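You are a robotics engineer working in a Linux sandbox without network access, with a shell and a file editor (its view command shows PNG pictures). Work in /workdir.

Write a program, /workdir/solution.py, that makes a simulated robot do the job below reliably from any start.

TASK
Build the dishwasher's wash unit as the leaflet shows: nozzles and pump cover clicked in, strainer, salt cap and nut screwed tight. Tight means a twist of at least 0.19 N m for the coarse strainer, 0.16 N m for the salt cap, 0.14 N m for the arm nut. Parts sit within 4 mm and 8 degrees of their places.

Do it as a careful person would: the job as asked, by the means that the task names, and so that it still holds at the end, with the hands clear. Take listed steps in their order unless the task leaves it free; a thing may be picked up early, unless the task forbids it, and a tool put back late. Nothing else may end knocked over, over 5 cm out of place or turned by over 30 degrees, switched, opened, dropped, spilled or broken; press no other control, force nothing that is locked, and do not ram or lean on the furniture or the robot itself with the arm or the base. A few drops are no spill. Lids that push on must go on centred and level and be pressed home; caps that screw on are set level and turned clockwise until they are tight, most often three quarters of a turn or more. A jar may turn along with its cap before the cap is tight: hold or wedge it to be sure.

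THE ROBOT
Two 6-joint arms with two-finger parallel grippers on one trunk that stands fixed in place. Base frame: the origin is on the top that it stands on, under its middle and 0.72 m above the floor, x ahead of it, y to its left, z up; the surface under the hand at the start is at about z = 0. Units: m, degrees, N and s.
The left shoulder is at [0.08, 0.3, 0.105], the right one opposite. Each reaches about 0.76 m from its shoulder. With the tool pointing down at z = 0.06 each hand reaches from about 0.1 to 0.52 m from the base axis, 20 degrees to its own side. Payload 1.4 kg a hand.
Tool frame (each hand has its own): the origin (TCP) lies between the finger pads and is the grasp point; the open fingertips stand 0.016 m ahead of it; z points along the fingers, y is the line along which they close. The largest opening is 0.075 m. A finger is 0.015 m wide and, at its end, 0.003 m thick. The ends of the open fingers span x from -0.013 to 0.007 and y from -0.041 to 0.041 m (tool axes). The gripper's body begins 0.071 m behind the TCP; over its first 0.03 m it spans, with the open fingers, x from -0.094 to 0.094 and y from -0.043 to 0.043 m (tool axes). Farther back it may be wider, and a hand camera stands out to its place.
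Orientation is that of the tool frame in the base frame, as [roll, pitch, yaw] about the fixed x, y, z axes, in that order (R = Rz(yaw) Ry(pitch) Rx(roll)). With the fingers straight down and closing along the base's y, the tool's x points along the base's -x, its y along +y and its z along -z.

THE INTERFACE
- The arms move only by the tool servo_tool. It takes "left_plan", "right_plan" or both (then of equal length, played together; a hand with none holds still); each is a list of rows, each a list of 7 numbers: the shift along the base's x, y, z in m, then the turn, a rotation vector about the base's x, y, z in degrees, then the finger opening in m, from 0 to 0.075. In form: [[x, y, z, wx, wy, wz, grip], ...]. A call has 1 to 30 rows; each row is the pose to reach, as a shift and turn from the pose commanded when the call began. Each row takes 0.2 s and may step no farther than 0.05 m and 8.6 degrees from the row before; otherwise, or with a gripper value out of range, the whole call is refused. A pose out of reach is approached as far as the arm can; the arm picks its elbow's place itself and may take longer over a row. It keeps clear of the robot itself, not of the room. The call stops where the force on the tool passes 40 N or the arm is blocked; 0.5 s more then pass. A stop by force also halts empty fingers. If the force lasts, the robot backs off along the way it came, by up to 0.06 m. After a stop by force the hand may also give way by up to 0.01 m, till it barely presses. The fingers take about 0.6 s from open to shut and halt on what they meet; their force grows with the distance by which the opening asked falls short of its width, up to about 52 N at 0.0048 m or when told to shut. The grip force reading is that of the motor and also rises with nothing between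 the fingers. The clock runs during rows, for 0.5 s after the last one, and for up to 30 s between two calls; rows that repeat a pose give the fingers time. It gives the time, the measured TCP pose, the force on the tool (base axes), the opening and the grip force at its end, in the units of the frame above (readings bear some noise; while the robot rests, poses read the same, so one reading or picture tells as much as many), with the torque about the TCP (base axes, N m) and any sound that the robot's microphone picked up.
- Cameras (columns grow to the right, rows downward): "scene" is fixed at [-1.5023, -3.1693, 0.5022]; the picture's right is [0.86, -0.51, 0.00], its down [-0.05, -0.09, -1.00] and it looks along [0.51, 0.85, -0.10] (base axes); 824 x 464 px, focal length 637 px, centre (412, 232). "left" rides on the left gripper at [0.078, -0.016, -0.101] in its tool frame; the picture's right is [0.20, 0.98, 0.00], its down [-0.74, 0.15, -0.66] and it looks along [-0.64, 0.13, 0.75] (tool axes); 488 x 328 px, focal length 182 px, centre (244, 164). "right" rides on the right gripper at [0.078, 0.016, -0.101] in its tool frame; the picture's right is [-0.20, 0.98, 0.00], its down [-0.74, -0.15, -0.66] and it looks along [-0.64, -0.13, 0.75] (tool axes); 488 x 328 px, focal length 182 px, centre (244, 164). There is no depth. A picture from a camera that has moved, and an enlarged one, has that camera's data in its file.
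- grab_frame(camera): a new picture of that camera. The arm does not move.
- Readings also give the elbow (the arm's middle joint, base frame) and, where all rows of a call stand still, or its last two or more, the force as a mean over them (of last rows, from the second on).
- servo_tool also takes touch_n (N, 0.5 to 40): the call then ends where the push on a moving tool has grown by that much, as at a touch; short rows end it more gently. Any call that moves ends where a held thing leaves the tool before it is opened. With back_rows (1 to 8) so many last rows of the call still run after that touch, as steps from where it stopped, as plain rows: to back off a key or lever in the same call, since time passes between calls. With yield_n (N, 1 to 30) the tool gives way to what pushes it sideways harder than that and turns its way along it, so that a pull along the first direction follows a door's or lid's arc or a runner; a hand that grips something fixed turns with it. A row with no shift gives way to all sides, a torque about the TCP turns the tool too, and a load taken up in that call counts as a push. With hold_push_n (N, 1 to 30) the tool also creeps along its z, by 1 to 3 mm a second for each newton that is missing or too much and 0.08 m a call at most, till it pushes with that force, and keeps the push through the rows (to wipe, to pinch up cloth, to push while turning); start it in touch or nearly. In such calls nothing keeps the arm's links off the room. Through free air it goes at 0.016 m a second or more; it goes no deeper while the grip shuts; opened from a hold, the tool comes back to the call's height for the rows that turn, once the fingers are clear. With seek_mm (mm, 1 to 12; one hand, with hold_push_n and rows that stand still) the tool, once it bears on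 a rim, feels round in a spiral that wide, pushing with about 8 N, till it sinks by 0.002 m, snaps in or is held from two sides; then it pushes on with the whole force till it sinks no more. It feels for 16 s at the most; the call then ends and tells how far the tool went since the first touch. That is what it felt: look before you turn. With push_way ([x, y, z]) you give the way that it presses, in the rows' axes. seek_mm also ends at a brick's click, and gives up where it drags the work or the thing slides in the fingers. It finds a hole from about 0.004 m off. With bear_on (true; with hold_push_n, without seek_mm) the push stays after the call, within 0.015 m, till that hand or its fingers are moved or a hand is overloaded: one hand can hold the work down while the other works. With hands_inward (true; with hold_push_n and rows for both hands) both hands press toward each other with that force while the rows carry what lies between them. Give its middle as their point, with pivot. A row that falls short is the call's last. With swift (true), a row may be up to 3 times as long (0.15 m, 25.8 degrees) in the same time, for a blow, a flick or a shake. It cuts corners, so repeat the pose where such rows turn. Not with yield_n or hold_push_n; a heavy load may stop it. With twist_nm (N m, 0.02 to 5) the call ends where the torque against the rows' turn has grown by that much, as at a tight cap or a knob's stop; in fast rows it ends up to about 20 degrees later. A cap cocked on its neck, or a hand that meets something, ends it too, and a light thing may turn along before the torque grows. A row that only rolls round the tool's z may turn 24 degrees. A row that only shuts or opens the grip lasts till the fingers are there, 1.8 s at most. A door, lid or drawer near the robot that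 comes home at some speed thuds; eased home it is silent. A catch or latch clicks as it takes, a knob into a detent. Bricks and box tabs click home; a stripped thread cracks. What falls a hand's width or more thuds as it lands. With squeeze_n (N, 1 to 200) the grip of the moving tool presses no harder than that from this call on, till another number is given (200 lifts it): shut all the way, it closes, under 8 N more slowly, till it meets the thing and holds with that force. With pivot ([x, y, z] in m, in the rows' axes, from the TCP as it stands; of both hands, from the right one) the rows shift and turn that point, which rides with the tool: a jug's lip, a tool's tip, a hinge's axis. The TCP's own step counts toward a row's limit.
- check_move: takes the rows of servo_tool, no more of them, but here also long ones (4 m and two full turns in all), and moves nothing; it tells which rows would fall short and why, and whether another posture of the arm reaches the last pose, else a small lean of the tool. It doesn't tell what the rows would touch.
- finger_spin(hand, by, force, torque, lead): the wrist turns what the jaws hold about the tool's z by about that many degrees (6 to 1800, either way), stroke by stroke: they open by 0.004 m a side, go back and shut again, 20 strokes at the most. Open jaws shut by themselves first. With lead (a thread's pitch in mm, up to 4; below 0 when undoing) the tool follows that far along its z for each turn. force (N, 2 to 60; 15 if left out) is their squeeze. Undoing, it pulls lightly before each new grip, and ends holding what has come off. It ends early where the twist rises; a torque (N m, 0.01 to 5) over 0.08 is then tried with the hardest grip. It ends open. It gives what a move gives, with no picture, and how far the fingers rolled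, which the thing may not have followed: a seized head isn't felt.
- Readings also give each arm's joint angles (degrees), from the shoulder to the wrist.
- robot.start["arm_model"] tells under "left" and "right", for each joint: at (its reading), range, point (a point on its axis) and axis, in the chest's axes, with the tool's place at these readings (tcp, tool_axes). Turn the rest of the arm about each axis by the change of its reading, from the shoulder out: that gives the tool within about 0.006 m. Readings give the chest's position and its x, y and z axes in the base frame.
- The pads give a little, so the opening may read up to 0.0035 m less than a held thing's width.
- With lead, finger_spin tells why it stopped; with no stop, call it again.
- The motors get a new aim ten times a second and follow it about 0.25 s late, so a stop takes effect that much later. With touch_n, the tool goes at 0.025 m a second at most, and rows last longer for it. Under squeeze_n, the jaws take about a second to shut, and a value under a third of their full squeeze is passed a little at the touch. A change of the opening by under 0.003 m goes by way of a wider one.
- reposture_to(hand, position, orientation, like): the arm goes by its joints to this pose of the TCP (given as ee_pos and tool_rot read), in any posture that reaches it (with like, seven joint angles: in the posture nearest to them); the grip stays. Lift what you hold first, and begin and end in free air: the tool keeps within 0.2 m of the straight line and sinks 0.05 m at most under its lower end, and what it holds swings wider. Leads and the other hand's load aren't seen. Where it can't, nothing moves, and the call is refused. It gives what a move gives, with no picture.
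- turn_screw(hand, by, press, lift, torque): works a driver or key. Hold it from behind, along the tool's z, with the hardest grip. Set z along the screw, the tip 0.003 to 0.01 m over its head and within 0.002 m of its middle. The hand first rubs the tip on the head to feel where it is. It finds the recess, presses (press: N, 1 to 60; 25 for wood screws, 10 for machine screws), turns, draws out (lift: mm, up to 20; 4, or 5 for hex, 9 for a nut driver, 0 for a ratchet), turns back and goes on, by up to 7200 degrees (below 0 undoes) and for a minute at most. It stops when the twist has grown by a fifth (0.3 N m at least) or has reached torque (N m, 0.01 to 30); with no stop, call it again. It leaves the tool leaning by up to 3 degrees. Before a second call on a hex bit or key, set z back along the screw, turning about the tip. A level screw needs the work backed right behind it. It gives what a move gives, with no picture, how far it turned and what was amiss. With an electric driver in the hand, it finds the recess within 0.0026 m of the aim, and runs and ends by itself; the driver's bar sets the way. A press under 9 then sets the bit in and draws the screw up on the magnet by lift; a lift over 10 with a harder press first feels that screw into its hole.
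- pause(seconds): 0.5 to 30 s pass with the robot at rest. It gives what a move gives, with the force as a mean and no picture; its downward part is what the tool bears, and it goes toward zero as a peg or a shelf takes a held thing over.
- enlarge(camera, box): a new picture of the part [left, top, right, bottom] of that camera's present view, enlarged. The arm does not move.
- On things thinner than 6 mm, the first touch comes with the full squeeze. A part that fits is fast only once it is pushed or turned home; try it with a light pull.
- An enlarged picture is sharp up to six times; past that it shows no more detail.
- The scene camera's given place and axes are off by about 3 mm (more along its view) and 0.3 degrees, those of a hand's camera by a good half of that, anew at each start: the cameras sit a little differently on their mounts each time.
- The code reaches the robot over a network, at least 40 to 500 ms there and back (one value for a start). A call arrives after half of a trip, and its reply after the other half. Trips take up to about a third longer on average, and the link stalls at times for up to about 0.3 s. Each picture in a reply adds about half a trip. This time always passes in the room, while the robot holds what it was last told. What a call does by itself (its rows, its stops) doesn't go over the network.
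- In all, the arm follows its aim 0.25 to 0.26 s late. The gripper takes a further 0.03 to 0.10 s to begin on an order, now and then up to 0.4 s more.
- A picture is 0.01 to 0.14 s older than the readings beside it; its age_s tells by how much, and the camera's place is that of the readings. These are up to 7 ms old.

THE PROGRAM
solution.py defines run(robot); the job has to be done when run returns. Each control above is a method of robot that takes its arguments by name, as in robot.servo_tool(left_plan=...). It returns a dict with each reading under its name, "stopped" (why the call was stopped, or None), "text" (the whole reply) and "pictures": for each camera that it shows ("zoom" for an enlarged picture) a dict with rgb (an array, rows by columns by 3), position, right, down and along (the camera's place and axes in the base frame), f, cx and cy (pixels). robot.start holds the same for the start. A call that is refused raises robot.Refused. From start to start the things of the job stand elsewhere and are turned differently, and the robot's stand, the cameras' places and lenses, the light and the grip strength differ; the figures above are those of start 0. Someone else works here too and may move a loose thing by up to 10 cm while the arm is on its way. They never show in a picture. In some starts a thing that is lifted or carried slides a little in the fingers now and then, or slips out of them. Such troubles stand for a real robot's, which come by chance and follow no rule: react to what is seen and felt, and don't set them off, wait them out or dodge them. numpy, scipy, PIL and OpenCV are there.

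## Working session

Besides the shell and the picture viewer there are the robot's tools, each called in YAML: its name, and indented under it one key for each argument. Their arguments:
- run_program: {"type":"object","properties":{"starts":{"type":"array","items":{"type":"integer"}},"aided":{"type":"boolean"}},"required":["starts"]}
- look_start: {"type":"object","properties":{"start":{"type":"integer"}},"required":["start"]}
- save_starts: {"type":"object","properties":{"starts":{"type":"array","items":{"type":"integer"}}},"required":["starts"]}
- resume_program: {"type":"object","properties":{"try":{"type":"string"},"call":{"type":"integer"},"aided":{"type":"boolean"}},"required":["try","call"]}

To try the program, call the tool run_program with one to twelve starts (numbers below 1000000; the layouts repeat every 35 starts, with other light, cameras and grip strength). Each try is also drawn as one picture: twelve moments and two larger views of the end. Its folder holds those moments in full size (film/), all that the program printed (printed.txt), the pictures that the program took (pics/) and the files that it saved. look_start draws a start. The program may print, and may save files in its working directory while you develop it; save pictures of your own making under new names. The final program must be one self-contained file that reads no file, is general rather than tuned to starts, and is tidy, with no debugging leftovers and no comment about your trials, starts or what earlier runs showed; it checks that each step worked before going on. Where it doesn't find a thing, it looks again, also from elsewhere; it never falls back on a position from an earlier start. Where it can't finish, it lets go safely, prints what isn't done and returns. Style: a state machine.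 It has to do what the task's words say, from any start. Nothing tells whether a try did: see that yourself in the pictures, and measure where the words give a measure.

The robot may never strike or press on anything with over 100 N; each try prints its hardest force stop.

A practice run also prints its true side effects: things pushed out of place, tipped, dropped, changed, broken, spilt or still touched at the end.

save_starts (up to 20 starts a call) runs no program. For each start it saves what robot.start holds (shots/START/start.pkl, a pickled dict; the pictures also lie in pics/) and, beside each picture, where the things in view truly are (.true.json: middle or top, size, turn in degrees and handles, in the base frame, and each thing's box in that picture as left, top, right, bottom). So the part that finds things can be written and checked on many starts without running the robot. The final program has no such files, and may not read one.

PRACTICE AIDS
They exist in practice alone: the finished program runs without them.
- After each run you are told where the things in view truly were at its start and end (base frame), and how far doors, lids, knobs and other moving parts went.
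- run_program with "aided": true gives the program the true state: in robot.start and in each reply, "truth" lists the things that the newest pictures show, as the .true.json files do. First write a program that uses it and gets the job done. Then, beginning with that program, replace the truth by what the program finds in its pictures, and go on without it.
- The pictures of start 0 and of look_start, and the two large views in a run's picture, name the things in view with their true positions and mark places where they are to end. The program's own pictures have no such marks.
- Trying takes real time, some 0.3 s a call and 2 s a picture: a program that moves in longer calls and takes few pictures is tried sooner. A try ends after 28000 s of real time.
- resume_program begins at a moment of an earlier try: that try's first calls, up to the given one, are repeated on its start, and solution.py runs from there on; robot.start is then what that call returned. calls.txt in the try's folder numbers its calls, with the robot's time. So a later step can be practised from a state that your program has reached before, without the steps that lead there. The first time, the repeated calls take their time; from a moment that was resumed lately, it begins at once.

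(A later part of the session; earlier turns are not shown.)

```bash
cd /workdir; wc -l src/*.py; cat dev/mx.sh; cat dev/hook.py; ls
```

```text
   103 src/a_base.py
   144 src/b_arm.py
   252 src/c_shapes.py
   170 src/d_vision.py
   119 src/e_plan.py
   247 src/f_hand.py
   239 src/g_find.py
   393 src/h_bench.py
   248 src/i_grasps.py
   502 src/j_job.py
  2417 total
#!/bin/bash
# dev build; optional args: stop after so many parts, extra experiment file
cd /workdir; (cat src/[a-z]_*.py dev/hook.py dev/laytxt.py dev/s1.py $2; echo "STOP_AFTER=${1:-99}") > solution.py; python -c "exec(open('solution.py').read())"
import pickle,time as _time,sys as _sys,os as _os,glob as _glob,traceback as _tb
np.set_printoptions(precision=2,suppress=True,linewidth=220)
_L=[None];_F=[None];_EV=[]
def log(*a):
    l=_L[0]
    if _F[0] is None: _F[0]=open('log.txt','w',buffering=1)
    t=' '.join(['%d|%.0f'%(l.calls,l.readings['time_s']) if l else '',*[str(np.round(x,1)) if isinstance(x,np.ndarray) else '%.2f'%x if isinstance(x,(float,np.floating)) else str(x) for x in a]])
    _F[0].write(t+'\n')
    if a[0] in('TROUBLE','BACK OFF','plate moved'): _EV.append(t[:130])
def watch(link,name,args,r):
    _L[0]=link;link.calls+=1
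    for t in r.get('truth') or []: link.truth.setdefault(t['name'],[]);link.truth[t['name']]=[u for u in link.truth[t['name']] if u['call']==link.calls or ('nozzle' in t['name'] and 'board' not in t['name'] and np.linalg.norm(np.subtract(u['centre'],t['centre']))>.01)]+[dict(t,call=link.calls)]
    ex=[l for l in r['text'].split('\n') if 'of its own' not in l and not l.startswith(('left_','right_','chest','time_s','left joints allow','right joints allow','taken','head','stops so far','stopped in'))]
    if (ex or r['stopped']) and name!='check_move': log(' #',name,r['stopped'] or '',' / '.join(ex)[:300])
def truth(job,part):
    c=job.bench.link.truth.get(part.kind.name)
    if not c: return ''
    t=min(c,key=lambda t:norm(np.array(t['centre'])*1000-part.middle)+100*(t['call']<job.bench.link.calls))
    return 'TRUE %s y%d t%d%s'%((np.array(t['centre'])*1000).round(),t['yaw'],t['tilt'],'' if t['call']==job.bench.link.calls else ' old')
def pack(p):
    d={k:v for k,v in p.__dict__.items() if k not in('smooth','directions','calibration','rgb','free','screens') and not k.startswith('_')}
    d['drawn']=[u.astype(np.float32) for u in d.get('drawn',[])[-3:]]
    d['png']=cv2.imencode('.jpg',p.rgb,[cv2.IMWRITE_JPEG_QUALITY,97,cv2.IMWRITE_JPEG_SAMPLING_FACTOR,cv2.IMWRITE_JPEG_SAMPLING_FACTOR_444])[1];d['free']=np.packbits(p.free);d['shape']=p.free.shape;return d
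def keep(link,p):
    p.call=link.calls;link.pictures.append(p)
    for i,q in enumerate(link.pictures[:-4]):
        if not isinstance(q,dict) and _sys.getrefcount(q)<=5: link.pictures[i]=pack(q)
def save(link): pickle.dump([p if isinstance(p,dict) else pack(p) for p in link.pictures],open('pics.pkl','wb'))
_KN={k.name:k for k in LEAFLET}
def snapshot(j):
    b=j.bench;t=j.task;ix=lambda p:b.loose.index(p) if p in b.loose else None
    return dict(x=b.calibration.x.copy(),P=b.calibration.P.copy(),calls=b.link.calls,clicked=b.link.clicked,time=b.link.readings['time_s'],loose=[(p.kind.name,p.pose.copy(),p.trust,p.eye) for p in b.loose],built=[(k.name,h) for k,h in b.built],
      bench={k:getattr(b,k) for k in('arm_yaw','boards','backdrop','patch')},hands=[dict(jaws=H.jaws,held=H.held,wood=H.wood,ordered=H.ordered,setbacks=list(H.setbacks),load=ix(H.load)) for H in b.hands],hand=b.hands.index(j.hand),
      task=t and (t.cost,ix(t.part),b.hands.index(t.hand),t.grips,t.onward,t.hole,t.rest,t.grip),job={k:(v.copy() if isinstance(v,np.ndarray) else v) for k,v in j.__dict__.items() if k not in('bench','planner','hand','task','trouble','pictures')})
def restore(j,d):
    b=j.bench;b.calibration.x,b.calibration.P,b.link.calls,b.link.clicked=d['x'],d['P'],d['calls'],d.get('clicked',False);b.__dict__.update(d['bench']);j.__dict__.update(d['job'])
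    b.loose=[Part(_KN[n],*r) for n,*r in d['loose']];b.built=[(_KN[n],h) for n,h in d['built']];j.hand=b.hands[d['hand']]
    for H,h in zip(b.hands,d['hands']): H.__dict__.update(h);H.load=None if h['load'] is None else b.loose[h['load']]
    t=d['task'];j.task=t and len(t)==8 and Plan(t[0],None if t[1] is None else b.loose[t[1]],b.hands[t[2]],*t[3:])
_S=[];_J=[None];_T=[0];CAP=1750
def entered(j,state):
    _J[0]=j;_L[0]=j.bench.link;log('==',state.name);_S.append((state.name,snapshot(j)))
    if state.name in('NEXT','RECOVER'): pickle.dump(_S,open('states.pkl','wb'))
    if state.name=='NEXT' and not j.bench.built and len(_S)<6 and j.bench.link.calls<200: report(j.bench)
    if state.name=='NEXT' and len(j.bench.built)>=STOP_AFTER or j.bench.link.readings['time_s']>_T[0]+CAP: raise SystemExit
def resumed(j,state):
    _J[0]=j;_L[0]=j.bench.link
    if j.bench.link.readings['time_s']<1: return state
    _T[0]=j.bench.link.readings['time_s'];run,call,name=(open('/workdir/resume.txt').read().split()+[None])[:3]
    S=[s for s in pickle.load(open(_glob.glob('/workdir/runs/%s*/states.pkl'%run)[0],'rb')) if s[1]['calls']==int(call) and name in(None,s[0])]
    restore(j,S[0][1]);return State[S[0][0]]
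_run=run;_R0=_time.time()
def run(robot):
    try: _run(robot)
    except SystemExit: pass
    except Exception: print(_tb.format_exc()[-900:]);log(_tb.format_exc())
    finally:
        j=_J[0];save(j.bench.link);pickle.dump(_S,open('states.pkl','wb'))
        print('built',len(j.bench.built),'calls',j.bench.link.calls,'cpu %.0f'%_time.process_time(),'real',_time.strftime('%H:%M',_time.gmtime(_R0)),'%.0f'%(_time.time()-_R0));print('\n'.join(_EV[:8]))

def strained(h):
    d=twist_of(inv(h.read_pose)@h.ordered);F=np.array(h.reading('wrist_force'))
    if _S and _S[-1][0] not in('PRESS',) and (norm(d[:3])>8 or norm(d[3:])>3.5 or norm(F)>9): log('  strain',h.name,(h.ordered-h.read_pose)[:3,3],norm(d[3:]),'F',F)
dev
pics
resume.txt
runs
shots
solution.py
src
start0
```

```bash
cd /workdir; cat src/a_base.py src/b_arm.py src/c_shapes.py
```

```text
"""Builds the dishwasher's wash unit.

Lengths are in millimetres and angles in degrees, except where the robot is called.
Poses are 4 x 4 matrices; a part's own z runs up its axis from its foot.
"""
import re
from copy import copy
from dataclasses import dataclass
from enum import Enum

import cv2
import numpy as np
from scipy.spatial import ConvexHull
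from scipy.spatial.transform import Rotation

HANDS = ('left', 'right')
UP = np.array([0., 0., 1.])
RAD = np.pi / 180


# ---------------------------------------------------------------- geometry

def norm(v):
    return np.linalg.norm(v, axis=-1)


def unit(v):
    return v / np.maximum(norm(v), 1e-12)[..., None]


def angle(a, b):
    return np.arctan2(norm(np.cross(a, b)), (a * b).sum(-1)) / RAD


def bearing(v):
    return np.arctan2(v[..., 1], v[..., 0]) / RAD


def wrap(deg, period=360):
    return (deg + period / 2) % period - period / 2


def rot(axis, deg):
    c, s = np.cos(np.multiply(deg, RAD)), np.sin(np.multiply(deg, RAD))
    j, k = (axis + 1) % 3, (axis + 2) % 3
    R = np.zeros(np.shape(c) + (3, 3))
    R[..., axis, axis] = 1
    R[..., j, j] = R[..., k, k] = c
    R[..., k, j], R[..., j, k] = s, -s
    return R


def turn(vector):
    return Rotation.from_rotvec(np.multiply(vector, RAD)).as_matrix()


def turn_of(R):
    return Rotation.from_matrix(R).as_rotvec() / RAD


def swing(a, b):
    """The least rotation that takes direction a to b."""
    return turn(unit(np.cross(a, b) + [1e-9, 0, 0]) * angle(a, b))


def pose(p=(0, 0, 0), R=np.eye(3)):
    T = np.zeros(np.broadcast_shapes(np.shape(p)[:-1], np.shape(R)[:-2]) + (4, 4))
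    T[..., :3, :3], T[..., :3, 3], T[..., 3, 3] = R, p, 1
    return T


def inv(T):
    R = np.swapaxes(T[..., :3, :3], -1, -2)
    return pose(-(R @ T[..., :3, 3:])[..., 0], R)


def place(T, points):
    points = np.asarray(points, float)
    if points.ndim == 1:
        return T[..., :3, :3] @ points + T[..., :3, 3]
    return points @ np.swapaxes(T[..., :3, :3], -1, -2) + T[..., None, :3, 3]


def twist(d):
    return pose(d[..., :3], turn(d[..., 3:]))


def twist_of(T):
    return np.concatenate([T[..., :3, 3], turn_of(T[..., :3, :3])], -1)


def between(A, B, n):
    """n poses on the straight way from A (left out) to B."""
    t = np.arange(1, n + 1)[:, None] / n
    R = turn(t * turn_of(B[:3, :3] @ A[:3, :3].T)) @ A[:3, :3]
    return pose(A[:3, 3] + t * (B[:3, 3] - A[:3, 3]), R)


def about(point, R):
    """The motion that turns by R about a point."""
    return pose(point - R @ point, R)


# ---------------------------------------------------------------- arm kinematics

BASE = {'left': np.array([60., 300., 0.]), 'right': np.array([60., -300., 0.])}
MOUNT = {'left': pose([78, -16, -100.3], turn([-34.35, -27.95, 74.70])),
         'right': pose([78, 16, -100.3], turn([-29.52, -36.24, 96.83]))}
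DOWN = np.diag([-1., 1., -1.])
JOINT_LOW = np.array([-140, -88, 2, -88, -88, -118])
JOINT_HIGH = np.array([140, 118, 175, 88, 88, 118])
SHOULDER, UPPER_ARM = np.array([20., 0, 105]), np.array([0., 0, 264])
FOREARM, WRIST, GRIPPER = np.array([245., 0, 60]), np.array([74., 0, 0]), np.array([44., 0, 166.4])


def chain(q):
    """Joint points, the wrist link's axes and the tool pose, from the arm's own base."""
    waist, fore = rot(2, q[..., 0]), q[..., 1] + q[..., 2] - 90
    link = waist @ rot(1, fore + q[..., 3])
    steps = [waist @ SHOULDER, waist @ rot(1, q[..., 1]) @ UPPER_ARM, waist @ rot(1, fore) @ FOREARM, link @ WRIST]
    points = np.cumsum(np.stack(steps, -2), -2)
    R = link @ rot(2, q[..., 4]) @ rot(0, q[..., 5]) @ rot(1, 90)
    return points, link, pose(points[..., 3, :] + R @ GRIPPER, R)


def solve(T):
    """Joint angles for a tool pose given from the arm's own base; NaN where out of reach."""
    R = T[..., :3, :3]
    wrist = T[..., :3, 3] - R @ GRIPPER
    waist = bearing(wrist)
    L = rot(2, -waist) @ R
    pitch = np.arctan2(-L[..., 2, 2], L[..., 0, 2])
    side = np.arcsin(np.clip(L[..., 1, 2], -1, 1)) / RAD
    r = norm(wrist[..., :2]) - SHOULDER[0] - WRIST[0] * np.cos(pitch)
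    z = wrist[..., 2] - SHOULDER[2] + WRIST[0] * np.sin(pitch)
    a, b, d = norm(UPPER_ARM), norm(FOREARM), np.hypot(r, z)
    with np.errstate(invalid='ignore'):
        upper = 90 - (np.arctan2(z, r) + np.arccos((a * a + d * d - b * b) / (2 * a * d))) / RAD
        elbow = 180 - (np.arccos((a * a + b * b - d * d) / (2 * a * b)) - np.arctan2(FOREARM[2], FOREARM[0])) / RAD
    M = np.swapaxes(rot(1, pitch / RAD) @ rot(2, side), -1, -2) @ L
    roll = np.arctan2(M[..., 1, 0], -M[..., 2, 0]) / RAD
    return np.stack([waist, upper, elbow, pitch / RAD - upper - elbow + 90, side, roll], -1)


def slack(q):
    """Degrees left to the nearest joint limit."""
    return np.nan_to_num(np.minimum(q - JOINT_LOW, JOINT_HIGH - q).min(-1), nan=-99)


def weight_torques(q):
    points, link, T = chain(q)
    hand = points[..., 3:, :] + 60 * T[..., None, :3, 2]
    middles = np.concatenate([(points[..., :-1, :] + points[..., 1:, :]) / 2, hand], -2)
    weights = 9.81e-3 * np.array([1.4, 1., .5, .9])
    torques = np.zeros(q.shape)
    for j in range(4):
        lever = weights[j:] @ (middles[..., j:, :] - points[..., j:j + 1, :])
        axis = link[..., :, 2 if j == 3 else 1]
        torques[..., j + 1] = lever[..., 0] * axis[..., 1] - lever[..., 1] * axis[..., 0]
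    return torques


def aimed(hand, point, lean=0., yaw=0.):
    """Tool pose at a point: fingers down, leaning away from the arm's base."""
    return pose(point, rot(2, bearing(point - BASE[hand])) @ rot(1, -lean) @ rot(2, yaw) @ DOWN)


class Calibration:
    """Kalman filter over the sump plate's place and over what parts each arm from its readings:
    joint offsets, flex under weight, joint gains, the stand and the camera's mount."""
    MEAN = np.r_[[0] * 6, 0, .1, .1, .35, .4, 0, [0] * 18]
    SPREAD = np.r_[.7, 1, 1.7, 2.3, 1.7, 1.5, 0, .05, .1, .25, .4, 0, [1] * 6,
                   7, 4, 2, .5, .8, .1, 1.2, 1.2, 1.2, .12, .12, .12]
    OWN = {'left': slice(0, 30), 'right': slice(30, 60)}

    def __init__(self):
        self.x = np.r_[self.MEAN, self.MEAN, 0, 0, 0]
        self.P = np.diag(np.r_[self.SPREAD, self.SPREAD, 1, 1, 1] ** 2)

    def own(self, hand, x):
        return (self.x if x is None else x)[..., self.OWN[hand]]

    def joint_error(self, hand, q, x=None):
        y = self.own(hand, x)
        return y[..., :6] + y[..., 6:12] * weight_torques(q) + y[..., 12:18] * (q - [0, 10, 80, 70, 0, 0]) / 100

    def stand(self, hand, x=None):
        return pose(BASE[hand]) @ twist(self.own(hand, x)[..., 18:24])

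    def tool(self, hand, q, x=None):
        """Where the tool truly is when the joints read q."""
        return self.stand(hand, x) @ chain(q + self.joint_error(hand, q, x))[2]

    def mount(self, hand, x=None):
        return MOUNT[hand] @ twist(self.own(hand, x)[..., 24:])

    def camera(self, hand, q, x=None):
        return self.tool(hand, q, x) @ self.mount(hand, x)

    def joints(self, hand, T):
        """What the joints read when the tool truly is at T."""
        q = true = solve(inv(self.stand(hand)) @ T)
        for _ in range(2):
            q = true - self.joint_error(hand, q)
        return q

    def plate(self, x=None):
        x = self.x if x is None else x
        return pose(x[..., 60:] * [1, 1, 0], rot(2, x[..., 62]))

    def put_plate(self, T, spread):
        self.x[60:] = T[0, 3], T[1, 3], bearing(T[:, 0])
        self.P[60:], self.P[:, 60:] = 0, 0
        self.P[60:, 60:] = np.diag(np.square(spread))

    def jolt_plate(self, spread):
        self.P[60:, 60:] += np.diag(np.square(spread))

    def linear(self, f):
        values = f(self.x + 1e-4 * np.eye(64, 63))
        return values[-1], (values[:-1] - values[-1]).T / 1e-4

    def spread(self, hand, q, T=None):
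        """Covariance of the twist, about itself, by which a thing at T (or the plate) may seem off."""
        def view(x):
            return inv(self.camera(hand, q, x)) @ (self.plate(x) if T is None else T)
        J = self.linear(lambda x: twist_of(inv(view(self.x)) @ view(x)))[1]
        return J @ self.P @ J.T

    def saw_plate(self, hand, q, seen, blur=1.):
        """Takes in the plate's pose as seen from a hand's camera; a plate that is far from its place has been moved."""
        def miss(x):
            return twist_of(inv(self.plate(x)) @ self.camera(hand, q, x) @ seen)

        noise = np.diag(np.square([.7] * 3 + [.17] * 3)) * blur ** 2
        r, J = self.linear(miss)
        if r @ np.linalg.solve(J @ self.P @ J.T + noise, r) > 70:
            log('plate moved', r)  #dbg
            self.put_plate(self.camera(hand, q) @ seen, (40, 40, 10))
        x0 = self.x
        for _ in range(2):
            r, J = self.linear(miss)
            K = self.P @ J.T @ np.linalg.inv(J @ self.P @ J.T + noise)
            self.x = x0 - K @ (r + J @ (x0 - self.x))
        self.P = self.P - K @ J @ self.P


# ---------------------------------------------------------------- shapes and their edges

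class Lathe:
    """A turned shape; its profile runs anticlockwise round the material in the (radius, z) plane."""

    def __init__(self, profile, at=(0, 0), count=40, smooth=()):
        self.profile, self.at = np.array(profile, float), np.array([*at, 0.])
        a = np.arange(count) * 2 * np.pi / count
        self.ring = np.c_[np.cos(a), np.sin(a), 0 * a]
        rings = [r * self.ring + z * UP for i, (r, z) in enumerate(self.profile) if r > 0 and i not in smooth]
        self.points, self.tangents = np.vstack(rings), np.tile(np.cross(UP, self.ring), (len(rings), 1))
        self.faces = [(*p, *q) for p, q in zip(self.profile, self.profile[1:])]

    def edges(self, eye):
        e = eye - self.at
        points, tangents = [self.points], [self.tangents]
        for r0, z0, r1, z1 in self.faces:
            if z1 - z0 < 2.5:
                continue
            slope = (r1 - r0) / (z1 - z0)
            half = np.arccos(np.clip((r0 + slope * (e[2] - z0)) / max(norm(e[:2]), 1e-6), -1, 1))
            n = int(np.clip((z1 - z0) / 2, 3, 25))
            t = (np.arange(n)[:, None] + .5) / n
            for b in np.arctan2(e[1], e[0]) + np.array([half, -half]):
                out = np.array([np.cos(b), np.sin(b), 0])
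                points.append((r0 + t * (r1 - r0) + .02) * out + (z0 + t * (z1 - z0)) * UP)
                tangents.append(np.tile(unit(slope * out + UP), (n, 1)))
        return np.vstack(points) + self.at, np.vstack(tangents)

    def hides(self, points, eye):
        Q, D, far = points - self.at, unit(eye - points), norm(eye - points)
        hit = np.zeros(len(points), bool)
        with np.errstate(all='ignore'):
            for r0, z0, r1, z1 in self.faces:
                if z0 == z1:
                    t = (z0 - Q[:, 2]) / D[:, 2]
                    r = norm(Q[:, :2] + t[:, None] * D[:, :2])
                    hit |= (t > .2) & (t < far) & ((r - r0) * (r - r1) < 0)
                    continue
                slope = (r1 - r0) / (z1 - z0)
                r = r0 + slope * (Q[:, 2] - z0)
                a = D[:, 0] ** 2 + D[:, 1] ** 2 - (slope * D[:, 2]) ** 2
                b = Q[:, 0] * D[:, 0] + Q[:, 1] * D[:, 1] - r * slope * D[:, 2]
                root = np.sqrt(b * b - a * (Q[:, 0] ** 2 + Q[:, 1] ** 2 - r * r))
                for t in (-b - root) / a, (-b + root) / a:
                    z = Q[:, 2] + t * D[:, 2]
                    hit |= (t > .2) & (t < far) & ((z - z0) * (z - z1) < 0)
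        return hit

    def solids(self):
        """Convex pieces, as points, that together fill its outline."""
        return [np.vstack([r0 * self.ring + z0 * UP, r1 * self.ring + z1 * UP]) + self.at
                for r0, z0, r1, z1 in self.faces if z1 > z0]


class Slab:
    """A convex outline, anticlockwise, between two heights; holes may be seen into as deep as `skin`."""

    def __init__(self, corners, low, high, levels=None, step=6., skin=0.):
        corners = np.array(corners, float)
        sides = np.roll(corners, -1, 0) - corners
        out = unit(np.c_[sides[:, 1], -sides[:, 0]])
        self.normals = np.vstack([np.c_[out, 0 * out[:, 0]], UP, -UP])
        self.offsets = np.r_[(out * corners).sum(1), high, -low]
        counts = np.maximum(1, norm(sides) // step).astype(int)
        rim = np.vstack([c + np.outer((np.arange(n) + .5) / n, s) for c, s, n in zip(corners, sides, counts)])
        levels = levels or (low, high)
        self.points = np.vstack([np.c_[rim, np.full(len(rim), z)] for z in levels])
        self.tangents = np.tile(np.c_[np.repeat(unit(sides), counts, 0), np.zeros(len(rim))], (len(levels), 1))
        self.corners = np.array([(*c, z) for c in corners for z in (low, high)])
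        self.solid_below = high - skin

    def edges(self, eye):
        return self.points, self.tangents

    def hides(self, points, eye):
        rate, room = (eye - points) @ self.normals.T, self.offsets - .01 - points @ self.normals.T
        with np.errstate(all='ignore'):
            t = room / rate
        crossed = np.where(rate < 0, t, 0).max(1).clip(0) < np.where(rate >= 0, t, 1).min(1).clip(None, 1)
        return crossed & ((points[:, 2] < self.solid_below) | (points[:, 2] > self.offsets[-2]))

    def solids(self):
        return [self.corners]


def box(a, b, x=0, y=0):
    return [(x + a, y + b), (x - a, y + b), (x - a, y - b), (x + a, y - b)]


def rounded(a, b, r):
    return [np.array(c) + r * np.array([np.cos(t), np.sin(t)])
            for k, c in enumerate(box(a - r, b - r)) for t in np.pi / 2 * (k + np.linspace(0, 1, 5))]


def tube(outer, inner, height, chamfer):
    return [Lathe([(inner, 0), (outer, 0), (outer, height), (inner + chamfer, height), (inner, height - chamfer),
                   (inner, 0)], smooth=(5,))]


def bore(x, y, radius, top, depth, count):
    return Lathe([(radius + 1, top), (radius, top - 1), (radius, top - depth)], (x, y), count, smooth=(0, 2))


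def nozzle(dot):
    return [Lathe([(0, 0), (3.4, 0), (3.9, .8), (3.9, 7.4), (7.5, 7.4), (7.53, 18.55), (5.05, 21.8), (dot, 21.85),
                   (0, 21.85)], count=30, smooth=(2,))]


def blocks(T, rows):
    """Obstacles that stand on the table, each from (x, y, half length, half width, rounding, low, high)."""
    rows = np.array(rows, float)
    xy = place(T, rows[:, :3] * [1, 1, 0])[:, :2]
    return np.c_[xy, np.full(len(rows), bearing(T[:, 0])), rows[:, 2:5], rows[:, 5:] + T[2, 3]]


def prisms(rows):
    """Obstacles as convex pieces."""
    return [place(pose([x, y, 0], rot(2, yaw)), [(*c, z) for c in rounded(a + r, b + r, r) for z in (low, high)])
            for x, y, yaw, a, b, r, low, high in rows]


# ---------------------------------------------------------------- the kit

DECK = 22.4
FILTER, PUMP, VALVE, SALT, SPINDLE = (-82, -40), (-75, 48), (75, 48), (82, -40), (0, 0)
PLATE = [Slab(rounded(134.7, 87.7, 25), 0, 20, levels=[20]),
         Slab(rounded(130.8, 84.2, 22.7), 20, DECK, levels=[DECK]),
         Lathe([(31.6, DECK), (31.6, 33), (29.6, 33), (28.4, 31.8), (28.4, DECK)], FILTER, 56, smooth=(2,)),
         Lathe([(23.8, DECK), (23.8, 32.6), (20.5, 32.6), (20.5, DECK)], PUMP, 44),
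         Lathe([(2.45, DECK), (2.45, 36), (0, 37)], PUMP, 8, smooth=(1,)),
         Lathe([(12, DECK), (12, 35.1), (5.5, 35.1), (4.3, 33.9), (4.3, DECK)], VALVE, 24, smooth=(2,)),
         Lathe([(22, DECK), (22, 35.6), (17, 35.6), (17, DECK)], SALT, 40),
         Lathe([(7.9, DECK), (7.9, 121.3), (6.2, 123), (0, 123)], count=16)]
PLATE_BLOCKS = [(0, 0, 110, 63, 25, 0, DECK), (*FILTER, 0, 0, 31.6, 0, 33), (*PUMP, 0, 0, 23.8, 0, 35),
                (*VALVE, 0, 0, 12, 0, 35), (*SALT, 0, 0, 22, 0, 35.6), (*SPINDLE, 0, 0, 8, 0, 123)]
ARM_REST_BLOCKS = [(0, 0, 63, 30, 0, 0, 12)]
LEAFLET_BLOCKS = [(96, 0, 88 - .36 * z, 212, 0, 0, z + 45) for z in range(0, 250, 45)]  # from the middle of its foot
NOZZLE_BOARD_BLOCKS = [(0, 0, 95, 125, 0, 0, 8), (0, 20, 75, 12, 0, 0, 16), (0, -65, 80, 42, 0, 0, 20)]
SUMP_BOARD_BLOCKS = [(0, 0, 105, 125, 0, 0, 8), (72, -88, 16, 16, 0, 0, 24)]
ARM_OUTLINE = [(180, 8), (172, 14.3), (30, 24), (-30, 24), (-172, 14.3), (-180, 8)]
ARM_OUTLINE += [(-x, -y) for x, y in ARM_OUTLINE]
SPRAY_HOLES, DRIVE_HOLES = (48, -48, 86, -86, 124, -124), (162, -162)


@dataclass(eq=False)
class Kind:
    name: str
    colour: str
    height: float
    radius: float
    shapes: list
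    width: float        # between the pads
    grip_at: tuple      # height of the grasp on the axis; if three: from above, aslant and from its foot's side
    depth: float        # of the grasp from the fingertips
    seat: tuple         # on the plate; None for the wash arm's holes
    mouth: float        # height of its foot when it meets its seat
    home: float         # height of its foot when it is home
    drop: float = 0.    # how far over home it is let go
    clicks: bool = False
    torque: float = 0.  # least twist that counts as tight, N m
    pitch: float = 0.
    turns: float = 0.   # from the start of its thread till it is tight
    two_ended: bool = False

    @property
    def middle(self):
        return UP * self.height / 2

    @property
    def size(self):
        return max(self.height, 2 * self.radius)

    @property
    def fastens(self):
        return self.clicks or self.torque > 0

    @property
    def gape(self):
        """How far the fingers open for it."""
        return min(self.width + 16, 75)

    def rise(self, axis):
        """Half its height when its axis points this way."""
        return abs(axis[2]) * self.height / 2 + norm(axis[:2]) * self.radius


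SLEEVE = Kind('mesh sleeve', 'mesh', 39.9, 27.6,
              [Lathe([(24.2, 0), (27.5, 0), (27.5, 5.8), (27.6, 33.5), (27.6, 39.9), (25.2, 39.9), (24.2, 38.9),
                      (24.2, 0)], count=60, smooth=(7,))], 55, 30, 10, FILTER, 33, DECK, two_ended=True)
IMPELLER = Kind('pump impeller', 'yellow', 27, 17,
                [Lathe([(0, 0), (17, 0), (17, 3), (0, 3)]),
                 Lathe([(6.5, 11), (6.5, 26), (5.5, 27), (0, 27)], smooth=(0,))], 13, 22, 7, PUMP, 37, DECK)
CHECK_VALVE = Kind('check valve', 'red', 29, 12,
                   [Lathe([(0, 0), (3, 0), (3.9, 1), (3.9, 12), (12, 12), (12, 15.1), (6, 15.1), (6, 28.3), (5.2, 29),
                           (0, 29)], smooth=(2, 8))], 12, 25, 6, VALVE, 35.1, 23.8)
SALT_CAP = Kind('salt cap', 'green', 21, 26,
                [Lathe([(0, 17), (22.5, 17), (22.5, 0), (25.85, 0), (26, 19), (24, 21), (0, 21)], count=60, smooth=(1,))],
                52, (13, 13, 8), 8, SALT, 35.6, DECK, torque=.16, pitch=3, turns=2)
STRAINER = Kind('coarse strainer', 'black', 58.6, 29,
                [Lathe([(0, 0), (22.3, 0), (23.6, 1.5), (23.6, 39), (29, 39), (29, 43), (0, 43)], count=60,
                       smooth=(2,))], 58, 41, 6, FILTER, 62.2, 24.2, torque=.19, pitch=4, turns=.9)
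COVER = Kind('pump cover', 'white', 34, 27,
             [Lathe([(0, 30), (24.2, 30), (24.2, 0), (27, 0), (27, 31), (24.5, 34), (0, 34)], count=60, smooth=(1,))],
             54, (22, 22, 12), 10, PUMP, 32.6, DECK, clicks=True)
PILLAR = Kind('arm pillar', 'jet', 62.3, 13.9, tube(13.9, 8.4, 62.3, 1),
              27.5, 48, 10, SPINDLE, 123, DECK, two_ended=True)
RING = Kind('bearing ring', 'white', 8, 17, tube(17, 8.5, 8, 1), 33.5, 4.5, 5, SPINDLE, 123, 84.4, two_ended=True)
WASH_ARM = Kind('wash arm', 'grey', 14, 24,
                [Slab(ARM_OUTLINE, 0, 14, skin=1.5), bore(0, 0, 8.3, 14, 14, 32)]
                + [bore(x, 0, 4.1, 14, 14, 16) for x in SPRAY_HOLES + DRIVE_HOLES], 48, 7, 7, SPINDLE, 123, 92.3)
WASHER = Kind('thrust washer', 'yellow', 3.4, 16, tube(16, 8.5, 3.4, .8),
              31.5, 1.7, 4, SPINDLE, 123, 106.3, drop=5, two_ended=True)
NUT = Kind('arm nut', 'black', 21.6, 17,
           [Lathe([(0, 14), (8.3, 14), (8.3, 0), (17.1, 0), (17.1, 14.5), (16, 18.6), (7.3, 21.5), (0, 21.6)],
                  smooth=(1, 6))],
           34, (11, 11, 7), 7, SPINDLE, 123, 110.6, torque=.14, pitch=2, turns=6.1)
SPRAY, DRIVE = (Kind(name, colour, 22, 7.5, nozzle(dot), 15, (20.3, 16, 12), 5, None, 106.3, 98.9, clicks=True)
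                for name, colour, dot in (('spray nozzle', 'blue', 1.6), ('drive nozzle', 'orange', 2.8)))
HOLES = {SPRAY: SPRAY_HOLES, DRIVE: DRIVE_HOLES}
LEAFLET = [SLEEVE, IMPELLER, CHECK_VALVE, SALT_CAP, STRAINER, COVER, PILLAR, RING, WASH_ARM, WASHER, NUT,
           *[SPRAY] * 6, *[DRIVE] * 2]
SMALL_KINDS = [kind for kind in dict.fromkeys(LEAFLET) if kind is not WASH_ARM]


@dataclass(eq=False)
class Part:
    kind: Kind
    pose: np.ndarray
    trust: float = 1.
    eye: np.ndarray = None  # from where it was seen

    @property
    def middle(self):
        return place(self.pose, self.kind.middle)

    def pieces(self):
        return pieces(self.kind.shapes, self.pose)

    def overlaps(self, other):
        return norm(self.middle - other.middle) < .8 * (self.kind.radius + other.kind.radius)

    def blocks(self):
        kind, T = self.kind, self.pose
        if kind is WASH_ARM:
            return blocks(T, [(0, 0, 60, 24, 0, 0, 14), (0, 0, 165, 3, 15, 0, 14)])
        axis = T[:3, 2]
        rise = kind.rise(axis)
        length = max(0, norm(axis[:2]) * kind.height / 2 - (1 - abs(axis[2])) * kind.radius / 2)
        return blocks(pose(self.middle, rot(2, bearing(axis))), [(0, 0, length, 0, kind.radius, -rise, rise)])
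```

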